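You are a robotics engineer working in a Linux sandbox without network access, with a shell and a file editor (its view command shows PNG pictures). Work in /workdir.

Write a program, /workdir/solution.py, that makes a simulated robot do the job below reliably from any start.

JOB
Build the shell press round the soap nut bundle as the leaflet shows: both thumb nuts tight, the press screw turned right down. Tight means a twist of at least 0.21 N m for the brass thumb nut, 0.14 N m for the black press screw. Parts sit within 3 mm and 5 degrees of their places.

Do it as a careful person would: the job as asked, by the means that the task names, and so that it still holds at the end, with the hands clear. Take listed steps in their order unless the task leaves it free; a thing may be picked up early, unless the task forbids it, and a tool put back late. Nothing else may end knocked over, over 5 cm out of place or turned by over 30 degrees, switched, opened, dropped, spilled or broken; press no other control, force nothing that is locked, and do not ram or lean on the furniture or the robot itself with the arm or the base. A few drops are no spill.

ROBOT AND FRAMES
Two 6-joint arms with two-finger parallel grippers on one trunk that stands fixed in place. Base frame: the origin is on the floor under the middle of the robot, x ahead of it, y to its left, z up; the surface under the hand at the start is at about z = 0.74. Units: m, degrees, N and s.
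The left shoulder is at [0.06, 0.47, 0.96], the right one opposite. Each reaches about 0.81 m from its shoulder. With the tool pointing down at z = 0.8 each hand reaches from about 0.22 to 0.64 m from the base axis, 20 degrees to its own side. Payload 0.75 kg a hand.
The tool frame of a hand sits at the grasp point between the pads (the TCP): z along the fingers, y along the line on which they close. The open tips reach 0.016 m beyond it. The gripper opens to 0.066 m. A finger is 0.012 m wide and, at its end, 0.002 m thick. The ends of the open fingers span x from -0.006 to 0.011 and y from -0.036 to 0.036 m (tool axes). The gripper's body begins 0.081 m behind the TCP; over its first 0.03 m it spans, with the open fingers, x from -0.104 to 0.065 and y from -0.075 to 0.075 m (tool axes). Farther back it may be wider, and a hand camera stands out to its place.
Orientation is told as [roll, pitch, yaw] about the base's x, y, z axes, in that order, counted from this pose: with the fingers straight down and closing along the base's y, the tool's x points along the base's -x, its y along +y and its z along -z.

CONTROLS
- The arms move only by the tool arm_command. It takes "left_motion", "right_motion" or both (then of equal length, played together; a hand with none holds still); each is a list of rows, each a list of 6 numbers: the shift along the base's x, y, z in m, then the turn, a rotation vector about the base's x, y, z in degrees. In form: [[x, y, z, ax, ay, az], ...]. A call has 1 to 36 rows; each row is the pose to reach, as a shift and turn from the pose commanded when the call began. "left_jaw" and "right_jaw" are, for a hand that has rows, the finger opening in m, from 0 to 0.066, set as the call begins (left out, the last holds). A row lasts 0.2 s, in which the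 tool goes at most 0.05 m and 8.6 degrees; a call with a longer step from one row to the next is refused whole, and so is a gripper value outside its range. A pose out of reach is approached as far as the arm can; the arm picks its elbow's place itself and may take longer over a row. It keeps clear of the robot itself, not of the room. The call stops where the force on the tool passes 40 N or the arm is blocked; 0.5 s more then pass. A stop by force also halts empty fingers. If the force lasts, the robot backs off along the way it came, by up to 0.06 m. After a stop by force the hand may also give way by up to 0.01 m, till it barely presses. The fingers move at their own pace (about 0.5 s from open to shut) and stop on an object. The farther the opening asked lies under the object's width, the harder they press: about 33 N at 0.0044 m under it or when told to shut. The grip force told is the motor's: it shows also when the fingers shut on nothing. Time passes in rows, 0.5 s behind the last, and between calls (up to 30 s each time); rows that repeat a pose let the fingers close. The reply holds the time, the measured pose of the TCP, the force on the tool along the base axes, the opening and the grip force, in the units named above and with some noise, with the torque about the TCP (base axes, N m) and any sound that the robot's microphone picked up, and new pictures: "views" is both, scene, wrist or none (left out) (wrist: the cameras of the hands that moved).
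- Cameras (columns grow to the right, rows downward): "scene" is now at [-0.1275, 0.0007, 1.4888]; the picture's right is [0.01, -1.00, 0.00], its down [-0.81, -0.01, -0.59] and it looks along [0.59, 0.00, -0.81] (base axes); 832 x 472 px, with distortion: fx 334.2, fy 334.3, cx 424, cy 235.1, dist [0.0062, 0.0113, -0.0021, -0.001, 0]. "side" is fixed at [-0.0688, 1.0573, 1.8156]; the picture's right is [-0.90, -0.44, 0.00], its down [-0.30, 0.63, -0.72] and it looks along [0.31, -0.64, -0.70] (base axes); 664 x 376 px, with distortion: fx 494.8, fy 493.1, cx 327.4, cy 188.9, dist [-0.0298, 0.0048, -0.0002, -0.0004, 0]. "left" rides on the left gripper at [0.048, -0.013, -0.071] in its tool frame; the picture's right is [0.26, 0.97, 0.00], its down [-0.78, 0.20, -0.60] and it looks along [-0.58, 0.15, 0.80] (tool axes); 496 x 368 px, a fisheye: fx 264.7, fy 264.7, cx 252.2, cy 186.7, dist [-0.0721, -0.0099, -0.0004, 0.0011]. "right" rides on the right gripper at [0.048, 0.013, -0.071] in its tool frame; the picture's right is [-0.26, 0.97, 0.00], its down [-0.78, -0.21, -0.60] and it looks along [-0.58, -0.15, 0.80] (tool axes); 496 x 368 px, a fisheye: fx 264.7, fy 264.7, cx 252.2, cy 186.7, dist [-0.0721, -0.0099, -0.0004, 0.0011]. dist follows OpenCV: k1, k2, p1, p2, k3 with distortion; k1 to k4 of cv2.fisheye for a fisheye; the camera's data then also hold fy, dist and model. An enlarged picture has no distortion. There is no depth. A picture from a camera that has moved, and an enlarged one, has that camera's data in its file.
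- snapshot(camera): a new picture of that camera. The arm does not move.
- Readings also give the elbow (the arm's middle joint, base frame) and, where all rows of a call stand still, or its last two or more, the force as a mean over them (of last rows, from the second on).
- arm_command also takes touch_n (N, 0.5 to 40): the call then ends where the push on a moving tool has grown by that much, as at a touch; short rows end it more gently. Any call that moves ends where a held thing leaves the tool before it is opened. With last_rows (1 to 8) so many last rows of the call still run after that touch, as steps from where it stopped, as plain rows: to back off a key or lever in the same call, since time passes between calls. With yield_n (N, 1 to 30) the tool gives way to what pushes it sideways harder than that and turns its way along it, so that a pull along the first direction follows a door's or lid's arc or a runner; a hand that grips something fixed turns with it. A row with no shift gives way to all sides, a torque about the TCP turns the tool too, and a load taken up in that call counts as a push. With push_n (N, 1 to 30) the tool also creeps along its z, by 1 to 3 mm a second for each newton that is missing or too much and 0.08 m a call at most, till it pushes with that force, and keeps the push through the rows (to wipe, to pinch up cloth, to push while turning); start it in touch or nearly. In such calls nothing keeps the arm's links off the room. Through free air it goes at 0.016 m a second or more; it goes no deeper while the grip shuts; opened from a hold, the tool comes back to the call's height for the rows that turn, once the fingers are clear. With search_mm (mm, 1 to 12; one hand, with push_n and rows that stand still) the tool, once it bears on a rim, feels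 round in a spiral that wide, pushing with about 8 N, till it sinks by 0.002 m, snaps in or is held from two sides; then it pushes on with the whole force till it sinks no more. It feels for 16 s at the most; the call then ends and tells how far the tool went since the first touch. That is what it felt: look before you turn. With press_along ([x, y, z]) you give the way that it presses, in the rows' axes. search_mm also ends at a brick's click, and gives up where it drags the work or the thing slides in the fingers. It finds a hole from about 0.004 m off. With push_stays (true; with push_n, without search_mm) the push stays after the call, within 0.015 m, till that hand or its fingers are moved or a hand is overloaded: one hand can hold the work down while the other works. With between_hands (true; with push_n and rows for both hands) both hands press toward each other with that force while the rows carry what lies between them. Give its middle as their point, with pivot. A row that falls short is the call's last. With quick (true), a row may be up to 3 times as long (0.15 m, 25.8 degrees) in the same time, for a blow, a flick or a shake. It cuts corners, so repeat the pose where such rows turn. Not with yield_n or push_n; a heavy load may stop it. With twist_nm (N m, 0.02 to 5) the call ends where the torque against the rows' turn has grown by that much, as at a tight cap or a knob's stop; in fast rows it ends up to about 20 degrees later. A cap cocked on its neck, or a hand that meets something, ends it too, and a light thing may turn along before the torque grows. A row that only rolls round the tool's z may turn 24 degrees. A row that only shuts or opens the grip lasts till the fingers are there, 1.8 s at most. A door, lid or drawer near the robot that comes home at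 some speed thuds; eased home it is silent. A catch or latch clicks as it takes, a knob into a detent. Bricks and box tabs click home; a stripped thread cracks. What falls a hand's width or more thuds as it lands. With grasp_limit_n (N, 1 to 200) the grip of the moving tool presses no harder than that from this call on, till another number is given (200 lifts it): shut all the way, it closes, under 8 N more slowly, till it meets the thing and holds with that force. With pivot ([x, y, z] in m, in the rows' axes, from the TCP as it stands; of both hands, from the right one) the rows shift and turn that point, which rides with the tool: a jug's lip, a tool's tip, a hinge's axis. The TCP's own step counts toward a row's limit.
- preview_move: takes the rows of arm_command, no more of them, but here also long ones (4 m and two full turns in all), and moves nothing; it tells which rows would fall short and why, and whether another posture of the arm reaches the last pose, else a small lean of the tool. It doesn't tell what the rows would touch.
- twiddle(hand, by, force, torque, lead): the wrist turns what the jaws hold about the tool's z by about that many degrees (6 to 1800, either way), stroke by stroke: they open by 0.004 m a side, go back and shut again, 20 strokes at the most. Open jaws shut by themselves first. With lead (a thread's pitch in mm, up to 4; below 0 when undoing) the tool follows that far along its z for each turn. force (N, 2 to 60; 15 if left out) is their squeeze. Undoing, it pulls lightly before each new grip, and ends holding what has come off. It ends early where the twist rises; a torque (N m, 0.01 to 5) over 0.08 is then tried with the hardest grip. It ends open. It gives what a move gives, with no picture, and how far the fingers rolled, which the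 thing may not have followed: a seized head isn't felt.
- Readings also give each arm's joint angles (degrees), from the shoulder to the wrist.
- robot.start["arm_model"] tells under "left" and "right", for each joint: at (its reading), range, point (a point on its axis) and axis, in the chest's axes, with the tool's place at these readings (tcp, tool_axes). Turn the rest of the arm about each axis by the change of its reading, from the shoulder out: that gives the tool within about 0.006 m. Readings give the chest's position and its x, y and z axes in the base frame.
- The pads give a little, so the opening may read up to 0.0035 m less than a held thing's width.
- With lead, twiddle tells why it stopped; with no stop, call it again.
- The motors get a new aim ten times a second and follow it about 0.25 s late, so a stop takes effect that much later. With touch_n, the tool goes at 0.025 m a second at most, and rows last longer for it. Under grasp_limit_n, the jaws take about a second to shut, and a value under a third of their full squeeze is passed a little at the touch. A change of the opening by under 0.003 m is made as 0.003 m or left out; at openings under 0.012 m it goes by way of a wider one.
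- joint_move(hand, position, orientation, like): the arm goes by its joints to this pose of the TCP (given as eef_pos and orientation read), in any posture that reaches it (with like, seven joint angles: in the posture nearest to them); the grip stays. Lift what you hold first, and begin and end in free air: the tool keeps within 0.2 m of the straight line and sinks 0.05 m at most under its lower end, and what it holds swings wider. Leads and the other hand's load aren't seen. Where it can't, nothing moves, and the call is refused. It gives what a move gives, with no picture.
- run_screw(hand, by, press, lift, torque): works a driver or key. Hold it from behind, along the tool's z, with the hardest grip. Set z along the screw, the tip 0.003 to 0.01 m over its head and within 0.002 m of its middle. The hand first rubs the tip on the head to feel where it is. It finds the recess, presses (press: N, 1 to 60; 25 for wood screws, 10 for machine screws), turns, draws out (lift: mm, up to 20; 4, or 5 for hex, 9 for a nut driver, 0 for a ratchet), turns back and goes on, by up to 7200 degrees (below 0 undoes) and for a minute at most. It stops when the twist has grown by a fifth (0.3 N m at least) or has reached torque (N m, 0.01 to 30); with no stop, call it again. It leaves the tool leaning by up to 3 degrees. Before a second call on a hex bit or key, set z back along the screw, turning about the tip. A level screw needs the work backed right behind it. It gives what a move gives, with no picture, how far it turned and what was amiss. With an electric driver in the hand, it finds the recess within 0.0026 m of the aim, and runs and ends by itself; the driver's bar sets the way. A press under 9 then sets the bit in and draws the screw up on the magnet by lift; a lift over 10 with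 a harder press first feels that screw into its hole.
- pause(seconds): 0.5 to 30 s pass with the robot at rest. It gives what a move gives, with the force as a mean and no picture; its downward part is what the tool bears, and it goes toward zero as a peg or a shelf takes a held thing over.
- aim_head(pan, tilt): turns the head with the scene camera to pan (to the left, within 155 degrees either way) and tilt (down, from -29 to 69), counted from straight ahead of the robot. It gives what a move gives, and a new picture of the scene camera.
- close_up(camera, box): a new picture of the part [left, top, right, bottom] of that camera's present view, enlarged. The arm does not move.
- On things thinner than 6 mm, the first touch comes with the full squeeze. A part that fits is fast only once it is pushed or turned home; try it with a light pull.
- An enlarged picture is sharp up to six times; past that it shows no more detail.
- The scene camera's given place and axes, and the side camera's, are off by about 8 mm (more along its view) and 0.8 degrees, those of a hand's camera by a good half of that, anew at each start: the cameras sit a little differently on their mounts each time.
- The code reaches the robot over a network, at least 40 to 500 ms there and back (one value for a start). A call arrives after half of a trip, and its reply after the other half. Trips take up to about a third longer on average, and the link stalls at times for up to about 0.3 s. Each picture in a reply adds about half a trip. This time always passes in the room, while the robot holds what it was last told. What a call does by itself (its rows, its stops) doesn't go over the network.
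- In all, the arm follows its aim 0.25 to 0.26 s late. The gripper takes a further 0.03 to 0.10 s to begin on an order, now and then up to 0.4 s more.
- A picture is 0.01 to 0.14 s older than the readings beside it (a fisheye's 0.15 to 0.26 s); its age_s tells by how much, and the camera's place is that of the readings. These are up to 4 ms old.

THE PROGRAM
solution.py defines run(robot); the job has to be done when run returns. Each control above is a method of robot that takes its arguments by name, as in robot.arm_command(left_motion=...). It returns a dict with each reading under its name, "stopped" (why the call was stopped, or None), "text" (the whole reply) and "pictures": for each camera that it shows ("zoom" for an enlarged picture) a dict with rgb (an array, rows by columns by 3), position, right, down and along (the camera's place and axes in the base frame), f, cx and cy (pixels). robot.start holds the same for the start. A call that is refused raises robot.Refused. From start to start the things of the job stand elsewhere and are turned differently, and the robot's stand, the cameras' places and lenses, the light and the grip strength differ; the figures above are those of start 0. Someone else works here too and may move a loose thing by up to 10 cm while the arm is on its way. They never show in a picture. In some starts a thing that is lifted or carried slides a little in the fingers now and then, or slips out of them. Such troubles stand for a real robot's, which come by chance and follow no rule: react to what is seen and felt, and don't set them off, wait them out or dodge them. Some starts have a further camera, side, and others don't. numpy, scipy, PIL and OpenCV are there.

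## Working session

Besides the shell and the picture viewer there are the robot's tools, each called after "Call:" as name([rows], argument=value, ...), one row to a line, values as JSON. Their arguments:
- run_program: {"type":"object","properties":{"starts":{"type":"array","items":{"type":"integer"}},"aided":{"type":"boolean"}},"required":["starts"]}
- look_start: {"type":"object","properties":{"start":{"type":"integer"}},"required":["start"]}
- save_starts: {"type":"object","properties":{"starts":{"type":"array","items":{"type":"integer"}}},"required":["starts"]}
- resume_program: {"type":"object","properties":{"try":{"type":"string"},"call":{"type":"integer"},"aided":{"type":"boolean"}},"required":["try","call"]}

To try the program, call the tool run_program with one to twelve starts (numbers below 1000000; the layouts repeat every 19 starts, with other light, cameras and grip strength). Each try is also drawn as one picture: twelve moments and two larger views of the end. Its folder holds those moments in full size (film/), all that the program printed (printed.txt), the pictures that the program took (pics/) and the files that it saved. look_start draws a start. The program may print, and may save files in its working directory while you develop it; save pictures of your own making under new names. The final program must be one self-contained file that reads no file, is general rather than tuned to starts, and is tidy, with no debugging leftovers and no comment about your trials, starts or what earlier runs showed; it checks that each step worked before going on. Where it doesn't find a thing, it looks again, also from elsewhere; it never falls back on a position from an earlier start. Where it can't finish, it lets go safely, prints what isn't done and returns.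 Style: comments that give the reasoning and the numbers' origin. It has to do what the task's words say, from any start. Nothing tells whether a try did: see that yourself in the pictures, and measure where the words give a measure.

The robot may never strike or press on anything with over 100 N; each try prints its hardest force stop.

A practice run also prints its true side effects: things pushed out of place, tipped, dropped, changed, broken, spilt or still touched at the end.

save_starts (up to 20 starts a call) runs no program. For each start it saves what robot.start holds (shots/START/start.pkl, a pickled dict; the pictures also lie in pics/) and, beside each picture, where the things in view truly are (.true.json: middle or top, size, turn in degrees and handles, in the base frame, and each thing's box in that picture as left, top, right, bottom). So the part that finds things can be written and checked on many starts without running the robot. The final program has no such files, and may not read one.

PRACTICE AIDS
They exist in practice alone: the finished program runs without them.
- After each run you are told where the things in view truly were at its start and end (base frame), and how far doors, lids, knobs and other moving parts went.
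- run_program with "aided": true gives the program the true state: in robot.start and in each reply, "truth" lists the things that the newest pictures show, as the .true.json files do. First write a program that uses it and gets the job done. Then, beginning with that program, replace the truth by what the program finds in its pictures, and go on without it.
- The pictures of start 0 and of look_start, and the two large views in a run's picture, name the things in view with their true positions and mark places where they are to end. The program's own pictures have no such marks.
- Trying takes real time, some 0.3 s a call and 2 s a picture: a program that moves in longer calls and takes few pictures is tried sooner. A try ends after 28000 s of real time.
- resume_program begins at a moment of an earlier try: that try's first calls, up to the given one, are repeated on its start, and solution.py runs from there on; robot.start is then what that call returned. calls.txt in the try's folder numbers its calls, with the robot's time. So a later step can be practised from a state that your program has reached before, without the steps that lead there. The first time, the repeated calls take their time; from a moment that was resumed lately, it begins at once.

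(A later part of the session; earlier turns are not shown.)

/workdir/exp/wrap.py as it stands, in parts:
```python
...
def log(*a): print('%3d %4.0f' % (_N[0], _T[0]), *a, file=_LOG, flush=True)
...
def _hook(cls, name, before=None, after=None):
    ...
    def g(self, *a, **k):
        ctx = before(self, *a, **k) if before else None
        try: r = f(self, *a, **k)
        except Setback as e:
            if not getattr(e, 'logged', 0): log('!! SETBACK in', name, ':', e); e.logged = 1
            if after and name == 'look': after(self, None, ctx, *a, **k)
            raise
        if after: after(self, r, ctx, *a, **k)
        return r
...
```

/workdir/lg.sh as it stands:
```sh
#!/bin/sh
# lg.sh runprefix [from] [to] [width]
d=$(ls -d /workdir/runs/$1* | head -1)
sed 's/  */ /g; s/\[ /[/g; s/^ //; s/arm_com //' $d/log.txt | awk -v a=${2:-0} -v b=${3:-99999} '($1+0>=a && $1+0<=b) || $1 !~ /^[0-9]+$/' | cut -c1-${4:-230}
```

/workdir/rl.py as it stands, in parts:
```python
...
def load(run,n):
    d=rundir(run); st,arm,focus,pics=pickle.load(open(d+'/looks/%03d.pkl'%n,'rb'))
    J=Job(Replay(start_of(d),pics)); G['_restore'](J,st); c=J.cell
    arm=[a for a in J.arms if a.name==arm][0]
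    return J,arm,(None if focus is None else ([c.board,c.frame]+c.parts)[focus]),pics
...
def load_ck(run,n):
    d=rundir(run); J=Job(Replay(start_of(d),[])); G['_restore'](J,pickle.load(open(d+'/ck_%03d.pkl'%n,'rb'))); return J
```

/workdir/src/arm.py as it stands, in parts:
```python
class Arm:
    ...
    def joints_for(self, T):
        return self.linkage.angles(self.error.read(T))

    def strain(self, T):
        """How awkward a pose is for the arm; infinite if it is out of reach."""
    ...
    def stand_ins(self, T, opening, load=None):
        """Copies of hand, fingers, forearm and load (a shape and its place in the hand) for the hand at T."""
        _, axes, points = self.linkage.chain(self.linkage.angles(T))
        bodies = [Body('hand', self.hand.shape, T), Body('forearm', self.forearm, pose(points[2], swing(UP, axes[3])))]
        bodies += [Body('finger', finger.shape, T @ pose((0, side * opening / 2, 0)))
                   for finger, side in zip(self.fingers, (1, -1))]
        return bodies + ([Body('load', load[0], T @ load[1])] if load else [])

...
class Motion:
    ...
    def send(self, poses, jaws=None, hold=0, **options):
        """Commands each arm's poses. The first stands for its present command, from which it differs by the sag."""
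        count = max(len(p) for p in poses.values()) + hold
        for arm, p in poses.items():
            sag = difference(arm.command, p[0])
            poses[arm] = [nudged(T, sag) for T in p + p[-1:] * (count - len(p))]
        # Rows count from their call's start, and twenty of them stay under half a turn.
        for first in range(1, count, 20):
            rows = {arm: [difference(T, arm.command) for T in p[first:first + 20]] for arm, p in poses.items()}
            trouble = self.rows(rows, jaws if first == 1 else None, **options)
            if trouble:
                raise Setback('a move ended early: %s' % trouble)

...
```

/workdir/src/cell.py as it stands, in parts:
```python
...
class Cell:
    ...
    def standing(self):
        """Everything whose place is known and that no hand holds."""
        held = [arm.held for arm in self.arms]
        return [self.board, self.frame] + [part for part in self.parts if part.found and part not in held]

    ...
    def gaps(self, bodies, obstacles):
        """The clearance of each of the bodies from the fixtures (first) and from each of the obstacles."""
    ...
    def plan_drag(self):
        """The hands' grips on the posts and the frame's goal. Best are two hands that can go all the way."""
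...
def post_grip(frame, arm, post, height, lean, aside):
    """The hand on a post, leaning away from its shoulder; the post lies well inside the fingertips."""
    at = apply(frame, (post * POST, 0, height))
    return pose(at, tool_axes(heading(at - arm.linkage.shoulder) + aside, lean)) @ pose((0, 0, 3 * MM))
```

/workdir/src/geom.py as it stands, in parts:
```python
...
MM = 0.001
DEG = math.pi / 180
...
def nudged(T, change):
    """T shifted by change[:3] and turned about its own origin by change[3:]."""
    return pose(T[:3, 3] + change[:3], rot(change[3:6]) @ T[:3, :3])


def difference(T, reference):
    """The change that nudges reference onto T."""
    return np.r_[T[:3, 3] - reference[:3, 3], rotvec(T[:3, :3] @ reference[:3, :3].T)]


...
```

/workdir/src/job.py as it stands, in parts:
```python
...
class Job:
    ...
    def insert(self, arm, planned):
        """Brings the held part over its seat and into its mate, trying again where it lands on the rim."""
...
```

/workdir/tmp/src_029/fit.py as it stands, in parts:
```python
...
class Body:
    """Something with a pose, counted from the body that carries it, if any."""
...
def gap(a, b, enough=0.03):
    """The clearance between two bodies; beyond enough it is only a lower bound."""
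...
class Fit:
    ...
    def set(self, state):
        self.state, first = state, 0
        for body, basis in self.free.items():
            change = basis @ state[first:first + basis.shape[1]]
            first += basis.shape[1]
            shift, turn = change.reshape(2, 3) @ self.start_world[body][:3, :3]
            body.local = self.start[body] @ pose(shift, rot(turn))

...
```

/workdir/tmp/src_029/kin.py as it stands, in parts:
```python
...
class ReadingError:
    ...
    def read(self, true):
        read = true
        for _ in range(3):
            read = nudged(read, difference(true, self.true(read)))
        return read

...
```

View /workdir/tmp/m.png

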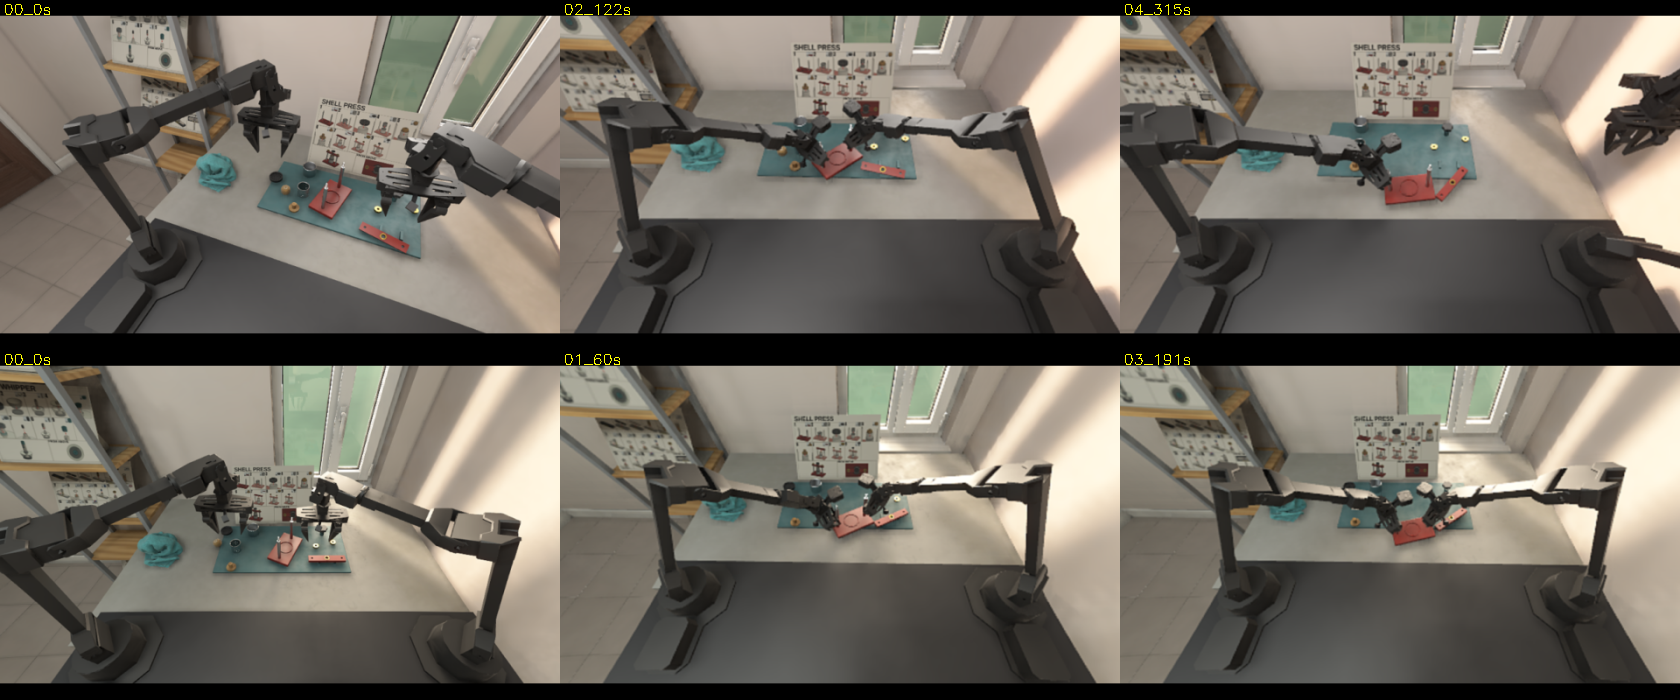

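```bash
cd /workdir && export OMP_NUM_THREADS=1 && ls runs/030_start26/ck_0* | head -8 && cat > tmp/t40.py <<'E'
from rl import *
for run,n in (('030_start20',152),('030_start26',67)):
    J=load_ck(run,n); c=J.cell
    ways,goal=c.plan_drag()
    print(run,[(a.name,np.round(np.array(w)/(1,MM,DEG,DEG))) for a,w in ways.items()],goal[:3,3])
    ch=difference(goal,c.frame.pose)
    for k in range(0,9):
        f=nudged(c.frame.pose,ch*k/8); trial=Body('frame',c.frame.shape,f); hands=[]
        o=''
        for arm,way in ways.items():
            T=post_grip(f,arm,*way); hands.append(arm.stand_ins(T,40*MM))
            g=c.gaps(hands[-1],[trial]+c.standing()[2:])
            o+=' %s strain %.1f q%s bulk %.0f fing %.0f'%(arm.name[0],arm.strain(T),np.round(arm.joints_for(T)[3:]/DEG),g[:2].min()/MM,g[2:].min()/MM)
        print(k,f[:3,3].round(3),o,'hands %.0f'%(min(gap(a,b) for a,b in itertools.product(*hands))/MM))
E
python3 -c "
import sys; sys.path.insert(0,'/workdir'); exec(open('tmp/t40.py').read())"
```

```text
runs/030_start26/ck_011.pkl
runs/030_start26/ck_027.pkl
runs/030_start26/ck_040.pkl
runs/030_start26/ck_056.pkl
runs/030_start26/ck_067.pkl
runs/030_start26/ck_082.pkl
runs/030_start26/ck_091.pkl
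030_start20 [('left', array([ 1., 82., 24.,  0.])), ('right', array([ -1.,  82.,  24., -12.]))] [ 0.26 -0.01  0.74]
0 [ 0.34 -0.01  0.74]  l strain 0.0 q[ 3. 24. -2.] bulk 13 fing 11 r strain 0.1 q[-11.  27.  28.] bulk 13 fing 11 hands 17
1 [ 0.33 -0.01  0.74]  l strain 0.0 q[ 3. 24. -2.] bulk 14 fing 12 r strain 0.1 q[-12.  26.  28.] bulk 13 fing 11 hands 14
2 [ 0.32 -0.01  0.74]  l strain 0.0 q[ 3. 23. -2.] bulk 14 fing 12 r strain 0.1 q[-12.  25.  29.] bulk 13 fing 12 hands 14
3 [ 0.31 -0.01  0.74]  l strain 0.0 q[ 3. 23. -2.] bulk 14 fing 12 r strain 0.1 q[-12.  25.  29.] bulk 14 fing 12 hands 11
4 [ 0.3  -0.01  0.74]  l strain 0.1 q[ 3. 22. -2.] bulk 14 fing 12 r strain 0.1 q[-13.  24.  29.] bulk 14 fing 12 hands 11
5 [ 0.29 -0.01  0.74]  l strain 0.1 q[ 3. 22. -2.] bulk 14 fing 12 r strain 0.1 q[-13.  24.  30.] bulk 14 fing 12 hands 9
6 [ 0.28 -0.01  0.74]  l strain 0.1 q[ 3. 21. -2.] bulk 14 fing 13 r strain 0.2 q[-13.  23.  30.] bulk 14 fing 12 hands 7
7 [ 0.27 -0.01  0.74]  l strain 0.1 q[ 3. 21. -2.] bulk 14 fing 13 r strain 0.2 q[-14.  22.  31.] bulk 10 fing 13 hands 7
8 [ 0.26 -0.01  0.74]  l strain 0.1 q[ 3. 20. -2.] bulk 14 fing 13 r strain 0.2 q[-14.  22.  31.] bulk 8 fing 13 hands 5
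030_start26 [('left', array([  1.,  82.,  24., -12.])), ('right', array([-1., 82., 24.,  0.]))] [ 0.26 -0.04  0.74]
0 [ 0.38 -0.03  0.74]  l strain 0.1 q[-11.  25.  20.] bulk 14 fing 10 r strain 0.0 q[-2. 25. -1.] bulk 13 fing 11 hands 14
1 [ 0.36 -0.03  0.74]  l strain 0.1 q[-11.  25.  20.] bulk 14 fing 10 r strain 0.0 q[-2. 24. -1.] bulk 13 fing 11 hands 10
2 [ 0.35 -0.03  0.74]  l strain 0.1 q[-11.  24.  20.] bulk 14 fing 11 r strain 0.0 q[-1. 22. -1.] bulk 13 fing 11 hands 10
3 [ 0.33 -0.03  0.74]  l strain 0.1 q[-12.  24.  21.] bulk 14 fing 11 r strain 0.1 q[-1. 21. -2.] bulk 13 fing 11 hands 7
4 [ 0.32 -0.03  0.74]  l strain 0.1 q[-12.  23.  21.] bulk 14 fing 11 r strain 0.2 q[-1. 20. -2.] bulk 14 fing 12 hands 6
5 [ 0.3  -0.04  0.74]  l strain 0.1 q[-12.  23.  21.] bulk 14 fing 12 r strain 0.3 q[-1. 19. -2.] bulk 14 fing 12 hands 6
6 [ 0.29 -0.04  0.74]  l strain 0.1 q[-12.  22.  21.] bulk 14 fing 12 r strain 0.3 q[-1. 18. -2.] bulk 14 fing 12 hands 3
7 [ 0.27 -0.04  0.74]  l strain 0.2 q[-12.  22.  21.] bulk 14 fing 12 r strain 0.5 q[-1. 17. -2.] bulk 14 fing 13 hands 3
8 [ 0.26 -0.04  0.74]  l strain 0.2 q[-13.  21.  22.] bulk 14 fing 13 r strain 0.6 q[-1. 16. -2.] bulk 12 fing 13 hands 1
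```

```bash
cd /workdir && for s in 19 21 22 23 24 25 27 29; do echo "## $s"; grep -E 'SETBACK|END|Error|TEXT' runs/030_start$s/log.txt | grep -v 'stops so far' | sed 's/  */ /g; s/!! SETBACK in //; s/a move ended early: //' | cut -c1-230 | awk '{k=$0; sub(/^ *[0-9]+ +[0-9]+ /,"",k); if(c[substr(k,1,40)]++<2) print}' | head -9; done
```

```text
## 19
148 248 TEXT {'right_jaw': 0.04} right hand out of reach, approached as far as the arm can: row 16 (row 16: the arm can't take that pose from this posture; short by 0.018 m and 4.0 degrees)
148 248 send : right hand out of reach, approached as far as the arm can
380 629 TEXT {'left_jaw': 0.04} left hand out of reach, approached as far as the arm can: row 20 (row 20: the arm would meet the other arm; short by 0.005 m and 0.0 degrees)
380 629 send : left hand out of reach, approached as far as the arm can
383 634 call : the robot refused joint_move: it found no way there; nothing moved
412 681 take_posts : a hand missed its post
443 732 take_posts : a hand missed its post
620 1026 END fitted 6 real 1789 s cpu 197
## 21
310 510 send : stopped in row 5 (left hand): the force on the tool passed its limit at 42 N (the readings are from after the stop) (hand on the other arm); the commanded pose is now the measured one
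341 561 take_posts : a hand missed its post
373 614 take_posts : a hand missed its post
584 964 END fitted 6 real 1702 s cpu 172
## 22
303 518 send : stopped in row 7 (right hand): the held thing left the tool; the commanded pose is now the measured one
337 579 send : stopped in row 20 (left hand): the force on the tool passed its limit at 62 N (the readings are from after the stop) (hand on the other arm); the commanded pose is now the measured one
367 630 take_posts : a hand missed its post
399 685 take_posts : a hand missed its post
516 888 send : right hand out of reach, approached as far as the arm can
595 1016 END fitted 6 real 1765 s cpu 181
## 23
 91 174 TEXT {'left_jaw': 0.04} left hand out of reach, approached as far as the arm can: row 20 (row 20: the arm would meet the other arm; short by 0.005 m and 0.0 degrees)
 91 174 send : left hand out of reach, approached as far as the arm can
358 622 TEXT {} left hand out of reach, approached as far as the arm can: row 1 (row 1: the arm can't take that pose from this posture; short by 0.006 m and 3.0 degrees)
358 622 send : left hand out of reach, approached as far as the arm can
394 691 look : the ram is not where it was
553 1003 tighten : the nut does not get tight
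594 1080 tighten : the nut does not get tight
873 1592 END fitted 6 real 3263 s cpu 203
## 24
 34 64 send : stopped in row 5 (right hand): the held thing left the tool; the commanded pose is now the measured one
 65 118 send : stopped in row 5 (right hand): the held thing left the tool; the commanded pose is now the measured one
899 1566 TEXT {} left hand out of reach, approached as far as the arm can: row 5 (row 5: the arm can't take that pose from this posture; short by 0.021 m and 4.0 degrees)
899 1566 send : left hand out of reach, approached as far as the arm can
1019 1777 TEXT {} heard: thud
1019 1777 send : stopped in row 19 (left hand): the held thing left the tool; the commanded pose is now the measured one
1176 2077 tighten : the nut does not get tight
1216 2154 tighten : the nut does not get tight
1491 2647 END fitted 6 real 4587 s cpu 438
## 25
223 371 send : stopped in row 2 (left hand): the force on the tool passed its limit at 42 N (the readings are from after the stop) (hand on the other arm); the commanded pose is now the measured one
253 420 take_posts : a hand missed its post
285 475 take_posts : a hand missed its post
493 832 END fitted 6 real 1510 s cpu 150
## 27
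 90 171 send : stopped in row 2 (right hand): the held thing left the tool; the commanded pose is now the measured one
122 226 send : stopped in row 5 (right hand): the held thing left the tool; the commanded pose is now the measured one
461 836 TEXT {'left_jaw': 0.04} left hand out of reach, approached as far as the arm can: row 16 (row 16: the arm can't take that pose from this posture; short by 0.009 m and 1.0 degrees)
461 836 send : left hand out of reach, approached as far as the arm can
471 854 TEXT {'left_jaw': 0.04} left hand out of reach, approached as far as the arm can: row 15 (row 15: the arm can't take that pose from this posture; short by 0.017 m and 2.0 degrees)
471 854 send : left hand out of reach, approached as far as the arm can
777 1360 fit : the frame does not come to where the arms can work on it
906 1570 fit : the frame does not come to where the arms can work on it
1062 1856 send : stopped in row 4 (left hand): the force on the tool passed its limit at 49 N (the readings are from after the stop) (hand on the other arm); the commanded pose is now the measured one
## 29
 62 122 send : stopped in row 6 (right hand): the held thing left the tool; the commanded pose is now the measured one
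109 220 look : the cup is not where it was
234 454 send : stopped in row 4 (left hand): the held thing left the tool; the commanded pose is now the measured one
368 700 fit : the frame does not come to where the arms can work on it
494 933 fit : the frame does not come to where the arms can work on it
1251 2297 END fitted 2 real 3347 s cpu 424
```

```bash
cd /workdir && ./lg.sh 030_start21 300 312 200; ./lg.sh 030_start22 296 338 170; ./lg.sh 030_start23 84 92 200
```

```text
301 491 LOOK r d[-0.1 0.2 0.1 -0. 0.1 0. ] sup 0.83/141 | bridge sup 0.99/221 d[-0. 0. -0. -0.1 0. 0. ] TRUE[263 -15 898] y-89 t0
302 494 r [260.3 -24.3 903.3] o29.7 F[2 1 -2] w[2 74 -30] bri[-0.5 -0.5 14.3] 
303 496 r [260.1 -24.4 889.2] o29.7 F[0 -1 5] w[2 72 -30] bri[-0.5 -0.3 0.2] 
303 496 == release right
304 497 r [260.1 -24.4 889.2] o29.7 F[2 6 -2] w[2 72 -30] bri[-0.5 -0.3 0.2] 
305 499 r [260.2 -24. 889.2] o43.8 F[3 7 0] w[2 72 -30] 
306 500 r [261. -23.3 922.1] o43.8 F[1 3 -3] w[2 77 -30] 
306 500 == check_seated right bridge
308 500 LOOK r d[-0.6 0.7 -0.1 -0.1 -0.2 -0.1] sup 0.85/430 | bridge sup 0.93/234 d[-0.2 0.4 -0.3 -0.3 0.3 -0. ] [259.9 -25.5 869.6] t0.3 y-89.5 seat[-0.1 -0.2 -0. ] t0.3 TRUE[263 -16 876] y-89 t0
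308 500 == fit nut
308 500 DRAG [('left', [1.0, 82.0, 24.0, -12.0]), ('right', [-1.0, 82.0, 45.0, 12.0])] [260. -55. 740.] 90.0
308 500 == take_posts
309 509 l [252.8 73.7 1077. ] o40.2 F[2 -6 2] w[5 69 -17] 
310 510 l [262.3 66.3 1007.9] o40.2 F[1 -1 -3] w[8 46 -23] stopped in row 5 (left hand): the force on the tool passed its limit at 42 
310 510 TEXT {} stops so far: 1, the hardest at 42 N
310 510 !! SETBACK in send : a move ended early: stopped in row 5 (left hand): the force on the tool passed its limit at 42 N (the readings are from after the stop) (hand on the other arm); the comman
310 510 == recover
311 511 l [263. 66.8 1009.5] o40.2 F[1 -1 -2] w[7 46 -22] 
311 511 TEXT {} stops so far: 1, the hardest at 42 N
312 513 l [263.1 66.6 1010. ] o56.4 F[0 -1 -2] w[7 46 -22] 
312 513 TEXT {'grasp_limit_n': 200, 'left_jaw': 0.0562} stops so far: 1, the hardest at 42 N
297 508 LOOK r d[1.3 -0.5 -0.9 -0.3 -0.1 0. ] sup 0.84/367 | bridge sup 0.98/272 d[-0.1 0.9 -0. -0. -0. -0.2] [389.5 -176.6 748.5] t0.0 y145.8 TRUE[387 -193 755] y-35 t0
298 511 r [390. -176.3 779.8] o54.0 F[0 -1 2] w[4 49 68] 
300 511 LOOK r d[-0.5 0.4 -0.1 0.1 0. 0.1] sup 0.77/472 | bridge sup 0.87/327 d[-0.1 0.2 0.1 -0. 0. -0.1] [389.4 -176.4 748.6] t0.0 y145.7 TRUE[387 -193 755] y-35 t0
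301 514 r [389.6 -177. 768.9] o54.0 F[-1 0 2] w[3 47 68] 
301 514 settled [0.5 -0.4 -0.3] rot [-0.2 -0. -0. ]
302 515 r [389.8 -176.8 768.7] o29.8 F[-1 0 7] w[3 47 68] 
303 518 r [388.6 -178.7 801.3] o0.0 F[-1 -1 1] w[3 52 68] bri[-153.7 -125.9 -89. ] stopped in row 7 (right hand): the held thing left the tool; the commanded 
303 518 !! SETBACK in send : a move ended early: stopped in row 7 (right hand): the held thing left the tool; the commanded pose is now the measured one
303 518 == recover
304 519 r [388.7 -178.6 801.4] o0.0 F[-1 -1 0] w[3 52 68] 
305 520 r [389.4 -177.9 801.4] o16.0 F[2 1 0] w[3 52 68] 
306 523 r [388.7 -177.4 852.5] o16.0 F[0 1 -2] w[3 60 67] 
307 524 joint_m r [388.5 -178.1 850.5] o16.0 F[0 1 2] w[3 60 67] 
308 527 r [250.4 -499.2 1048.6] o16.0 F[2 -1 1] w[3 92 -20] 
312 527 SURVEY fra[261.5 -25.5 739.8] t0.0 y90.3 | bri[388. -180.6 747.8] t0.0 y146.8 | nut[552.6 -151.5 747.9] t0.0 | nut[510.2 -284.9 747.9] t0.0 | scr[611.1 -212.4 748
312 527 TRUTH fra[260 -40 815] y-90 t0 | bri[385 -196 755] y-34 t0 | nut[550 -168 755] y125 t0 | nut[506 -302 755] y38 t0 | scr[608 -230 773] y-90 t0
312 527 == fit bridge
312 527 PLAN bridge right 0 None
312 527 == pick right bridge
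313 538 r [385.2 -186.6 806.1] o54.0 F[-3 -4 0] w[3 53 66] 
315 538 LOOK r d[1. -0.5 -0.6 -0.3 0. 0. ] sup 0.84/360 | bridge sup 0.99/271 d[-0.3 0.8 0.2 -0. 0. -0.1] [387.8 -179.8 747.9] t0.0 y146.7 TRUE[385 -196 755] y-34 t0
316 540 r [388.1 -180.2 779.1] o54.0 F[-1 -1 2] w[4 49 66] 
318 540 LOOK r d[-0.8 0.3 -0. 0. 0.1 -0.1] sup 0.77/466 | bridge sup 0.91/330 d[-0.3 0.3 0.3 0. 0. -0.1] [387.5 -179.5 748.2] t0.0 y146.6 TRUE[385 -196 755] y-34 t0
319 543 r [388.6 -178.7 768.7] o54.0 F[1 0 2] w[4 46 67] 
319 543 settled [0.5 1.4 -0.5] rot [0.3 -0.3 -0.2]
320 545 r [388.7 -179.7 768.3] o29.8 F[1 1 7] w[3 46 67] 
321 547 r [384.9 -182.1 794.3] o29.8 F[1 0 -8] w[3 51 68] bri[-157.4 -121. -95.1] 
321 547 == insert right
322 552 r [335.3 -92.9 944.3] o29.8 F[-4 -6 -5] w[3 77 16] bri[-69.1 -72.7 54.8] 
323 556 r [264.9 -22.1 923.7] o29.8 F[0 2 -2] w[3 76 -31] bri[2.1 -4.2 34.3] 
325 556 LOOK r d[0.9 -0.5 -2.1 0.7 0.7 -0.1] sup 0.74/242 | bridge sup 0.89/215 d[-0.1 0.6 2.5 -0.5 0.3 0.1] TRUE[265 -39 908] y90 t1
326 558 r [261.9 -24.5 913.5] o29.8 F[3 8 -4] w[2 75 -31] bri[-0.6 -1.1 21.5] 
327 560 r [260.7 -23.7 915.1] o29.8 F[0 2 -4] w[2 74 -31] bri[0.4 0.1 23.1] 
327 560 settled [-0.4 0.1 1.9] rot [-0. 0.1 0.2]
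329 560 LOOK r d[0.2 0.1 0.3 -0. -0. 0.2] sup 0.79/224 | bridge sup 0.89/223 d[0.1 0. -0. 0.1 0. 0. ] TRUE[260 -40 901] y90 t1
330 564 r [261.2 -23.6 909.9] o29.8 F[0 1 -1] w[2 73 -31] bri[0.7 0.2 17.9] 
331 566 r [261.2 -24.2 891.8] o29.8 F[0 1 -2] w[2 70 -31] bri[0.1 0.2 -0.2] 
331 566 == release right
332 567 r [261. -24.4 891.7] o29.8 F[2 4 -5] w[2 70 -31] bri[-0.1 0.4 -0.3] 
333 568 r [261.1 -24.3 892. ] o43.8 F[1 3 -1] w[2 70 -31] 
334 570 r [261.3 -24.5 925. ] o43.8 F[0 0 -4] w[2 74 -31] 
334 570 == check_seated right bridge
336 570 LOOK r d[-0.6 0.1 0.7 0.1 -0.1 -0.2] sup 0.73/533 | bridge sup 0.82/334 d[-1.1 0.6 -1. 0.2 -0.6 -0.1] [260.1 -24.6 868.1] t1.0 y-89.3 seat[0.4 0.3 -1.2] t1.0 TRUE
336 570 == fit nut
336 570 DRAG [('left', [1.0, 82.0, 24.0, -12.0]), ('right', [-1.0, 82.0, 45.0, 12.0])] [260. -55. 740.] 90.0
336 570 == take_posts
337 579 l [266.5 68.6 1028.2] o39.3 F[0 2 8] w[6 45 -12] stopped in row 20 (left hand): the force on the tool passed its limit at 62
337 579 TEXT {'left_jaw': 0.04} stops so far: 1, the hardest at 62 N
337 579 !! SETBACK in send : a move ended early: stopped in row 20 (left hand): the force on the tool passed its limit at 62 N (the readings are from after the stop) (han
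337 579 == recover
338 580 l [264.3 70. 1033.6] o39.5 F[-1 2 -3] w[6 48 -12] 
338 580 TEXT {} stops so far: 1, the hardest at 62 N
84 158 LOOK r d[-0.3 -0.6 -0. 0. -0. -0. ] sup 0.80/533 | cup sup 0.94/243 d[0. -0. 0. 0. 0. 0.] TRUE[272 -35 785] y74 t0
85 161 r [265.3 -43. 802.9] o58.3 F[-2 -3 7] w[1 59 8] cup[-0.5 -0.1 0.1] 
85 161 == release right
86 162 r [265.2 -43.2 803. ] o58.3 F[1 0 -1] w[1 60 8] cup[-0.7 0.1 0.2] 
87 164 r [265.3 -42.7 802.9] o66.1 F[1 2 0] w[1 59 8] 
88 166 r [265.4 -42.9 837.1] o66.1 F[0 1 -4] w[1 64 8] 
88 166 == check_seated right cup
90 166 LOOK r d[0.2 -0.7 -0.1 0.1 -0. 0.1] sup 0.79/929 | cup sup 0.98/215 d[0.4 -0.5 -0.3 -0.1 0.1 0. ] [265.3 -44.2 756.7] t0.3 seat[-0.5 -0.2 0.2] t0.3 TRUE[273 -34 778] y74 t0
90 166 == fit sieve
90 166 DRAG [('left', [1.0, 82.0, 24.0, -12.0]), ('right', [-1.0, 82.0, 45.0, 12.0])] [260. -25. 740.] 90.0
90 166 == take_posts
91 174 l [257.9 57. 904.8] o39.7 F[1 -1 2] w[8 38 -22] 
91 174 TEXT {'left_jaw': 0.04} left hand out of reach, approached as far as the arm can: row 20 (row 20: the arm would meet the other arm; short by 0.005 m and 0.0 degrees)
91 174 !! SETBACK in send : a move ended early: left hand out of reach, approached as far as the arm can
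91 174 == recover
92 175 l [257.8 57.4 903.8] o39.7 F[1 -1 3] w[8 38 -22] 
```

```bash
cd /workdir && ./lg.sh 030_start23 350 362 200; echo; ./lg.sh 030_start23 385 400 260; echo;  ./lg.sh 030_start24 894 900 200; echo; ./lg.sh 030_start19 145 149 200; ./lg.sh 030_start27 458 472 160
```

```text
350 608 l [259. -39.4 874.3] o38.0 F[1 0 1] w[-4 80 8] bun[0.5 0.5 40.1] 
351 609 l [259.1 -39.8 871.9] o38.0 F[0 -2 1] w[-4 79 8] bun[-0. 0.4 37.7] 
351 609 == release left
352 610 l [259. -39.5 871.9] o38.0 F[-2 2 -2] w[-4 79 8] bun[0.3 0.5 37.7] 
353 611 l [258.9 -39.3 872.2] o53.1 F[-1 4 -2] w[-4 79 8] 
354 614 l [259.4 -40.1 909.8] o53.1 F[0 -1 -3] w[-4 86 8] 
354 614 == check_seated left bundle
356 614 LOOK l d[0.7 0.1 0.1 -0.1 -0.1 -0.1] sup 0.76/946 | bundle sup 0.82/92 d[0.4 0.1 -1.4 -2.2 -1.7 -0.1] [259.8 -38.3 804.3] t2.8 seat[-0.3 -0.1 -1. ] t2.8 TRUE[266 -29 819] y-112 t0
356 614 == fit ram
356 614 DRAG [('left', [1.0, 82.0, 45.0, -12.0]), ('right', [-1.0, 82.0, 24.0, 12.0])] [260. -10. 740.] 90.0
356 614 == take_posts
357 621 l [295.2 109.3 902. ] o40.0 F[1 1 1] w[18 1 -35] 
358 622 l [295.3 109.5 901.9] o40.0 F[1 1 1] w[18 1 -34] 
358 622 TEXT {} left hand out of reach, approached as far as the arm can: row 1 (row 1: the arm can't take that pose from this posture; short by 0.006 m and 3.0 degrees)
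358 622 !! SETBACK in send : a move ended early: left hand out of reach, approached as far as the arm can
358 622 == recover
359 623 l [295.2 109.5 901.6] o40.0 F[0 0 1] w[18 1 -34] 
360 624 l [295. 109. 901.4] o56.0 F[-1 1 1] w[17 1 -34] 
361 628 l [273.7 139.6 937. ] o56.0 F[2 -3 -2] w[-3 7 -14] 
362 629 joint_m l [273.4 140.2 935.9] o56.0 F[0 0 1] w[-3 8 -14] 

385 672 l [398.7 -65.7 785.8] o16.8 F[-1 1 0] w[4 47 -17] ram[-24.8 -141.4 -86.4] 
386 674 l [398.7 -65.8 786.1] o31.6 F[-1 1 -1] w[4 47 -17] 
387 676 l [393.8 -58.1 812.6] o31.6 F[4 -6 -3] w[4 47 -17] 
389 676 LOOK l d[0.9 -0.1 -0.1 -0. 0.1 -0.1] sup 0.81/334 | ram sup 0.95/150 d[0.2 0.1 0.1 0.5 0.1 -0. ] [400.1 -68.6 749.2] t0.0 TRUE[407 -58 763] y99 t0
389 676 PLAN ram right 0 None
389 676 == pick right ram
390 684 l [317.6 467. 1062. ] o31.6 F[4 -1 1] w[0 87 -10] 
391 686 l [254.7 497.1 1064.5] o31.6 F[3 0 2] w[-1 93 -10] 
392 691 r [399.8 -72. 821. ] o42.6 F[-4 -4 1] w[0 73 -5] 
394 691 !! SETBACK in look : the ram is not where it was
394 691 LOOK r d[0.5 -0.7 0.3 0.1 0.1 0. ] sup 0.55/330 | ram sup 0.11/157 d[0. 0. 0. 0. 0. 0.] [400.1 -68.6 749.2] t0.0 TRUE[388 -138 763] y103 t0
394 691 == recover
395 693 r [400.1 -71.6 821.5] o42.6 F[-1 -1 0] w[0 73 -5] 
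396 694 r [400.1 -71.6 821.5] o58.6 F[-1 -1 0] w[0 73 -5] 
397 697 r [401. -70.1 872.5] o58.6 F[0 1 -4] w[0 81 -5] 
398 698 joint_m r [399.7 -71.4 869.2] o58.6 F[0 1 2] w[0 81 -5] 
399 703 r [250.8 -498.2 1048.9] o58.6 F[3 -1 1] w[1 91 -11] 

894 1559 l [256.1 48.5 819.6] o13.8 F[1 -11 -5] w[-48 -16 30] r [262.8 -80.8 814. ] o13.6 F[-5 -15 8] w[20 24 -31] 
895 1560 l [256.2 52. 819.9] o13.8 F[1 -11 -5] w[-46 -17 28] r [263.6 -77.4 813.8] o13.8 F[-3 -13 6] w[19 25 -31] 
896 1561 l [256. 52.3 820. ] o13.8 F[-1 0 -3] w[-46 -17 28] r [263.8 -77. 813.8] o13.6 F[1 1 2] w[20 25 -32] 
897 1562 l [256.7 51.3 821.4] o39.7 F[-1 1 0] w[-45 -17 28] r [264.2 -77.4 813.7] o39.7 F[-2 -1 0] w[20 25 -32] 
898 1564 l [244.7 96.9 869.9] o39.7 F[2 -4 -2] w[-64 -16 44] r [258.5 -103.5 876.6] o39.7 F[3 4 -3] w[16 33 -29] 
899 1566 l [340.5 158.2 897.9] o39.7 F[1 1 -2] w[-65 -1 46] 
899 1566 TEXT {} left hand out of reach, approached as far as the arm can: row 5 (row 5: the arm can't take that pose from this posture; short by 0.021 m and 4.0 degrees)
899 1566 !! SETBACK in send : a move ended early: left hand out of reach, approached as far as the arm can
899 1566 == recover
900 1567 l [340.9 158.1 898.4] o39.7 F[0 0 -2] w[-65 -1 47] 

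146 241 LOOK l d[0.2 0.3 -0.3 -0. -0.1 0. ] sup 0.79/550 | frame sup 0.85/409 d[-0. 0.2 -0.2 -0. 0. -0. ] [263. -37.5 739.6] t0.0 y89.7 TRUE[263 -33 815] y-89 t0
147 244 l [262.5 28.7 817.9] o40.4 F[-2 4 2] w[7 25 -25] 
147 244 settled [2. -0.7 0.2] rot [0.2 -0.1 0. ]
148 248 r [344.2 -223.2 919.1] o39.8 F[-1 2 1] w[-55 1 35] 
148 248 TEXT {'right_jaw': 0.04} right hand out of reach, approached as far as the arm can: row 16 (row 16: the arm can't take that pose from this posture; short by 0.018 m and 4.0 degrees)
148 248 !! SETBACK in send : a move ended early: right hand out of reach, approached as far as the arm can
148 248 == recover
149 249 l [262.6 27.4 818.2] o40.4 F[-2 2 -1] w[8 25 -25] 
460 827 SURVEY fra[325. -18.5 741.1] t3.7 y86.1 | cup[617. 140.4 747.4] t0.0 | sie[397.8 182. 747.8] t0.0 | bas[498.3 138.4 747.9] t0.0 | bun[554.9 226.4 747.8]
460 827 TRUTH fra[327 -18 818] y86 t3 | cup[623 143 770] y-89 t0 | sie[404 184 756] y-121 t0 | bas[505 141 772] y-88 t0 | bun[560 228 763] y58 t0 | ram[680 280 
460 827 DRAG [('left', [1.0, 82.0, 45.0, 0.0]), ('right', [-1.0, 82.0, 24.0, 0.0])] [260. -40. 740.] 90.0
460 827 == take_posts
461 836 l [305.4 116.7 889.5] o40.1 F[0 -1 2] w[-9 0 13] 
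461 836 TEXT {'left_jaw': 0.04} left hand out of reach, approached as far as the arm can: row 16 (row 16: the arm can't take that pose from this posture; short 
461 836 !! SETBACK in send : a move ended early: left hand out of reach, approached as far as the arm can
461 836 == recover
462 837 l [304.6 116.3 889.2] o40.1 F[0 0 1] w[-9 0 14] 
463 838 l [304.7 116.6 889. ] o56.1 F[0 -1 1] w[-9 0 14] 
464 841 l [280.5 145.8 923.1] o56.1 F[2 -4 -2] w[-1 7 5] 
465 842 joint_m l [280. 146.2 922.1] o56.1 F[0 0 2] w[-1 7 5] 
466 846 l [249.4 498.5 1047. ] o56.1 F[1 -1 -3] w[1 89 -5] 
470 846 SURVEY fra[325. -18.5 741.1] t3.7 y86.1 | cup[617. 140.4 747.5] t0.0 | sie[397.9 182. 747.8] t0.0 | bas[498.2 138.4 747.9] t0.0 | bun[554.9 226.4 747.8]
470 846 TRUTH fra[327 -18 818] y86 t3 | cup[623 143 770] y-89 t0 | sie[404 184 756] y-121 t0 | bas[505 141 772] y-88 t0 | bun[560 228 763] y58 t0 | ram[680 280 
470 846 DRAG [('left', [1.0, 82.0, 45.0, 0.0]), ('right', [-1.0, 82.0, 24.0, 0.0])] [260. -40. 740.] 90.0
470 846 == take_posts
471 854 l [310.8 124.7 889.6] o40.1 F[0 -1 3] w[-15 2 19] 
471 854 TEXT {'left_jaw': 0.04} left hand out of reach, approached as far as the arm can: row 15 (row 15: the arm can't take that pose from this posture; short 
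471 854 !! SETBACK in send : a move ended early: left hand out of reach, approached as far as the arm can
471 854 == recover
472 855 l [310.5 124.6 889.2] o40.1 F[0 -1 2] w[-15 2 19] 
```

```bash
cd /workdir && ./lg.sh 030_start23 492 556 215 | sed 's/d\[[^]]*\]//g' | cut -c1-150
```

```text
492 852 l [263. 26.6 909.1] o27.0 F[1 -1 5] w[-2 72 158] 
493 858 l [262.8 26.2 908.5] o27.3 F[1 -1 4] w[-2 73 -160] tw0.02 g14 
494 859 l [262.8 26.1 908.4] o27.0 F[1 -3 4] w[-2 72 -160] 
495 863 l [262.6 26.2 908.3] o43.2 F[0 0 0] w[-2 72 159] 
497 863 LOOK l  sup 0.89/325 | nut sup 0.96/93  [262.8 25.2 888.7] t1.6 seat[0.2 0.5 5.6] t1.6 TRUE[269 36 894] y140 t0
498 867 l [263. 25.9 908.6] o27.3 F[1 -1 0] w[-2 72 160] 
499 871 l [263.2 26.1 908.5] o27.3 F[-4 3 -1] w[-2 72 -160] tw0.03 g13 
500 872 l [263.2 26. 908.5] o27.3 F[0 -3 0] w[-2 72 -160] 
501 877 l [263.5 25.5 908.7] o43.2 F[0 -2 -1] w[-2 72 159] 
503 877 LOOK l  sup 0.84/345 | nut sup 0.97/93  [262.5 24.9 887.7] t2.4 seat[-0. 0.6 4.7] t2.4 TRUE[269 36 893] y-178 t0
504 879 l [264.2 25.3 908.8] o43.2 F[3 -6 1] w[-2 72 159] 
504 879 settled [0.8 -1.8 -0.1] rot [-0.1 -0.2 0.1]
505 881 l [262.9 25.3 907.5] o27.0 F[3 -6 0] w[-3 72 159] 
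506 886 l [263.8 25.1 908. ] o27.0 F[1 -3 -2] w[-2 72 -160] tw0.01 g13 
507 887 l [263.8 25.1 908. ] o27.0 F[1 -4 0] w[-2 72 -160] 
508 891 l [263.2 25.6 907.7] o44.1 F[0 -1 0] w[-3 72 160] 
510 891 LOOK l  sup 0.87/335 | nut sup 0.95/93  [262.5 24.5 886.7] t2.1 seat[-0.2 0.6 3.7] t2.1 TRUE[269 36 892] y-134 t0
511 894 l [262.7 25.2 907.7] o27.3 F[1 -3 0] w[-2 72 160] 
512 899 l [263.2 25.3 907.3] o27.3 F[2 -3 0] w[-3 72 -160] tw0.05 g14 
513 900 l [263.2 25.3 907.3] o27.3 F[2 -3 -1] w[-3 72 -160] 
514 904 l [261.9 25.5 906.5] o43.2 F[-1 0 -2] w[-3 71 160] 
516 904 LOOK l  sup 0.87/325 | nut sup 0.95/93  [262.3 24.4 885.7] t2.3 seat[-0.2 0.6 2.7] t2.3 TRUE[269 36 891] y-95 t0
517 907 l [262.5 25.6 906.8] o27.3 F[1 -4 0] w[-2 71 160] 
518 918 l [263.3 25.4 907. ] o27.0 F[0 0 0] w[-2 71 -160] tw0.02 g14 
519 919 l [263.3 25.5 907. ] o27.0 F[1 -4 1] w[-2 71 -160] 
520 924 l [262.3 25.4 906.2] o43.2 F[2 -1 -2] w[-2 71 159] 
522 924 LOOK l  sup 0.82/327 | nut sup 0.97/93  [262.5 24.3 885. ] t2.1 seat[-0.1 0.6 2. ] t2.1 TRUE[269 36 890] y-51 t0
523 927 l [262.7 25.3 906.8] o27.3 F[2 -3 0] w[-2 71 160] 
524 937 l [263.2 25.2 906.7] o27.3 F[0 1 0] w[-2 71 -160] tw0.03 g14 
525 938 l [263.3 25.2 906.7] o27.3 F[1 -2 2] w[-2 71 -160] 
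526 942 l [262.3 25.7 905.5] o43.2 F[-1 1 -2] w[-2 71 159] 
528 942 LOOK l  sup 0.80/327 | nut sup 0.96/93  [262.5 24. 884. ] t1.7 seat[-0.4 0.5 1. ] t1.7 TRUE[269 36 889] y-10 t0
529 945 l [262.3 25.4 905.6] o27.3 F[1 -2 0] w[-2 71 160] 
530 955 l [265.2 25.6 906.3] o27.3 F[0 1 0] w[-2 71 -116] tw-0.11 g14 stopped in row 32 (left hand): the torque grew by the amount asked; the com
531 956 l [265.2 25.6 906.3] o27.0 F[-1 1 0] w[-2 71 -116] 
531 956 == tighten left nut
532 957 l [265.4 26.2 906.4] o43.2 F[1 1 0] w[-3 71 -100] 
534 957 LOOK l  sup 0.75/640 | nut sup 0.89/93  [263.8 24.1 884. ] t0.3 seat[0.2 -0.2 0.8] t0.3 TRUE[269 36 888] y96 t0
535 960 l [262.4 25.2 903. ] o43.2 F[-2 6 1] w[-3 72 -98] 
536 962 l [262. 23.7 905.3] o43.2 F[1 0 2] w[-3 73 -99] 
536 962 settled [-0.8 -0.1 -0.3] rot [0.1 -0. 0.5]
537 963 l [262. 23.8 905. ] o27.0 F[-1 4 3] w[-3 73 -99] 
538 972 l [265.6 23.2 904.4] o26.7 F[4 -4 4] w[-2 72 -130] tw0.13 g24 
539 973 l [265.7 23.1 904.5] o26.7 F[0 2 -3] w[-2 72 -130] 
540 975 l [267. 23.9 904.7] o43.5 F[-2 4 -1] w[-2 72 -100] 
542 975 LOOK l  sup 0.76/607 | nut sup 0.94/93  [263.3 23.3 882.6] t1.4 seat[-0.1 0.5 -0.6] t1.4 TRUE[269 36 888] y91 t0
543 977 l [264. 22.3 904.2] o43.5 F[2 -4 -1] w[-3 72 -99] 
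544 979 l [262.6 23.6 903.1] o43.5 F[0 0 2] w[-3 72 -99] 
544 979 settled [0.4 -0.5 0.5] rot [0.2 0.2 0.3]
545 980 l [262.6 23.1 903.1] o27.0 F[0 2 2] w[-3 72 -99] 
546 988 l [261.5 23.8 902.2] o27.0 F[-2 2 2] w[-2 72 -130] tw0.19 g24 
547 989 l [261.5 23.9 902.2] o27.0 F[1 -3 2] w[-2 72 -130] 
548 991 l [262.6 24. 901.6] o44.1 F[2 -3 1] w[-2 72 -100] 
550 991 LOOK l  sup 0.79/621 | nut sup 0.95/93  [263.2 22.8 882.3] t1.3 seat[-0.4 0.6 -1.1] t1.3 TRUE[269 36 888] y91 t0
551 994 l [262.3 23.3 901.6] o27.0 F[2 -1 0] w[-2 72 -100] 
552 1002 l [265. 23.5 901.8] o26.7 F[3 -4 -1] w[-2 72 -130] tw0.30 g23 
553 1003 l [265.4 23.2 901.8] o26.7 F[2 -4 0] w[-1 72 -131] 
553 1003 !! SETBACK in tighten : the nut does not get tight
553 1003 == recover
554 1004 l [265.4 23.2 901.8] o26.7 F[3 -5 1] w[-1 72 -131] 
555 1006 l [265.8 23. 901.9] o42.9 F[-1 1 -1] w[-1 72 -131] 
556 1008 l [265.8 22.8 953. ] o42.9 F[1 -2 -3] w[-1 80 -131] 
```

```bash
cd /workdir && for s in 19 20 21 22 23 24 25 26 27 29; do python3 - <<E
import re
l=open('runs/030_start$s/log.txt').read()
print($s, sorted(set(re.findall(r' ([lr]) \[[^\n]* g(\d+)',l)))[:12])
E
done; head -c 1500 runs/030_start23/calls.txt; python3 - <<'E'
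import pickle
s=pickle.load(open('/workdir/runs/030_start23/start.pkl','rb'))
print([t for t in s['truth'] if 'nut' in t['name'] or 'screw' in t['name']])
E
```

```text
19 []
20 []
21 []
22 []
23 [('l', '13'), ('l', '14'), ('l', '22'), ('l', '23'), ('l', '24')]
24 [('l', '15'), ('l', '16'), ('l', '17'), ('l', '25'), ('l', '26'), ('l', '27')]
25 []
26 []
27 [('l', '13'), ('l', '14'), ('l', '20'), ('l', '21'), ('l', '22')]
29 []
1 1.0 s joint_move
2 1.9 s joint_move
3 5.9 s arm_command
4 6.0 s close_up
5 6.4 s close_up
6 7.9 s aim_head
7 9.1 s pause
8 9.2 s close_up
9 9.4 s close_up
10 9.7 s close_up
11 9.9 s close_up
12 31.3 s arm_command
13 32.3 s arm_command
14 32.5 s snapshot
15 33.0 s close_up
16 36.0 s arm_command
17 36.2 s snapshot
18 36.7 s close_up
19 39.6 s arm_command
20 43.8 s arm_command
21 43.9 s snapshot
22 44.4 s close_up
23 47.5 s arm_command
24 47.6 s snapshot
25 48.1 s close_up
26 51.0 s arm_command
27 52.4 s arm_command
28 54.1 s arm_command
29 55.8 s arm_command
30 57.4 s arm_command
31 59.0 s arm_command
32 60.7 s arm_command
33 62.6 s arm_command
34 64.2 s arm_command
35 65.9 s arm_command
36 67.3 s arm_command
37 69.0 s arm_command
38 70.5 s arm_command
39 72.6 s arm_command
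40 77.1 s arm_command
41 81.3 s arm_command
42 81.5 s close_up
43 81.7 s close_up
44 81.9 s close_up
45 82.1 s close_up
46 93.6 s arm_command
47 96.6 s arm_command
48 96.8 s snapshot
49 97.2 s close_up
50 99.6 s arm_command
51 99.8 s snapshot
52 100.2 s close_up
53 102.6 s arm_command
54 104.4 s arm_command
55 105.9 s arm_command
56 108.1 s arm_command
57 112.9 s arm_command
58 117.6 s arm_command
59 121.5 s arm_command
60 121.6 s snapshot
61 122.0 s close_up
62 124.3 s arm_command
63 126.2 s arm_command
64 127.4 s arm_command
65 128.7 s arm_command
66 130.9 s arm_command
67 131.1 s snapshot
68 131.5 s close_up
69 139.2 s arm_command
70 139.3 s snapshot
71 139.8 s close_up
72 142.6 s arm_command
73 142.7 s[{'name': 'brown soap nut bundle', 'centre': [0.485, 0.15, 0.763], 'size': [0.04, 0.04, 0.03], 'yaw': -91.0, 'tilt': 0, 'foot_top_z': [0.748, 0.778]}, {'name': 'brass thumb nut', 'centre': [0.506, -0.215, 0.755], 'size': [0.028, 0.028, 0.014], 'yaw': 63.0, 'tilt': 0, 'foot_top_z': [0.748, 0.762]}, {'name': 'brass thumb nut', 'centre': [0.516, -0.348, 0.755], 'size': [0.028, 0.028, 0.014], 'yaw': 88.0, 'tilt': 0, 'foot_top_z': [0.748, 0.762]}, {'name': 'black press screw', 'centre': [0.596, -0.242, 0.773], 'size': [0.046, 0.046, 0.05], 'yaw': -29.0, 'tilt': 0, 'foot_top_z': [0.748, 0.798]}]
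```

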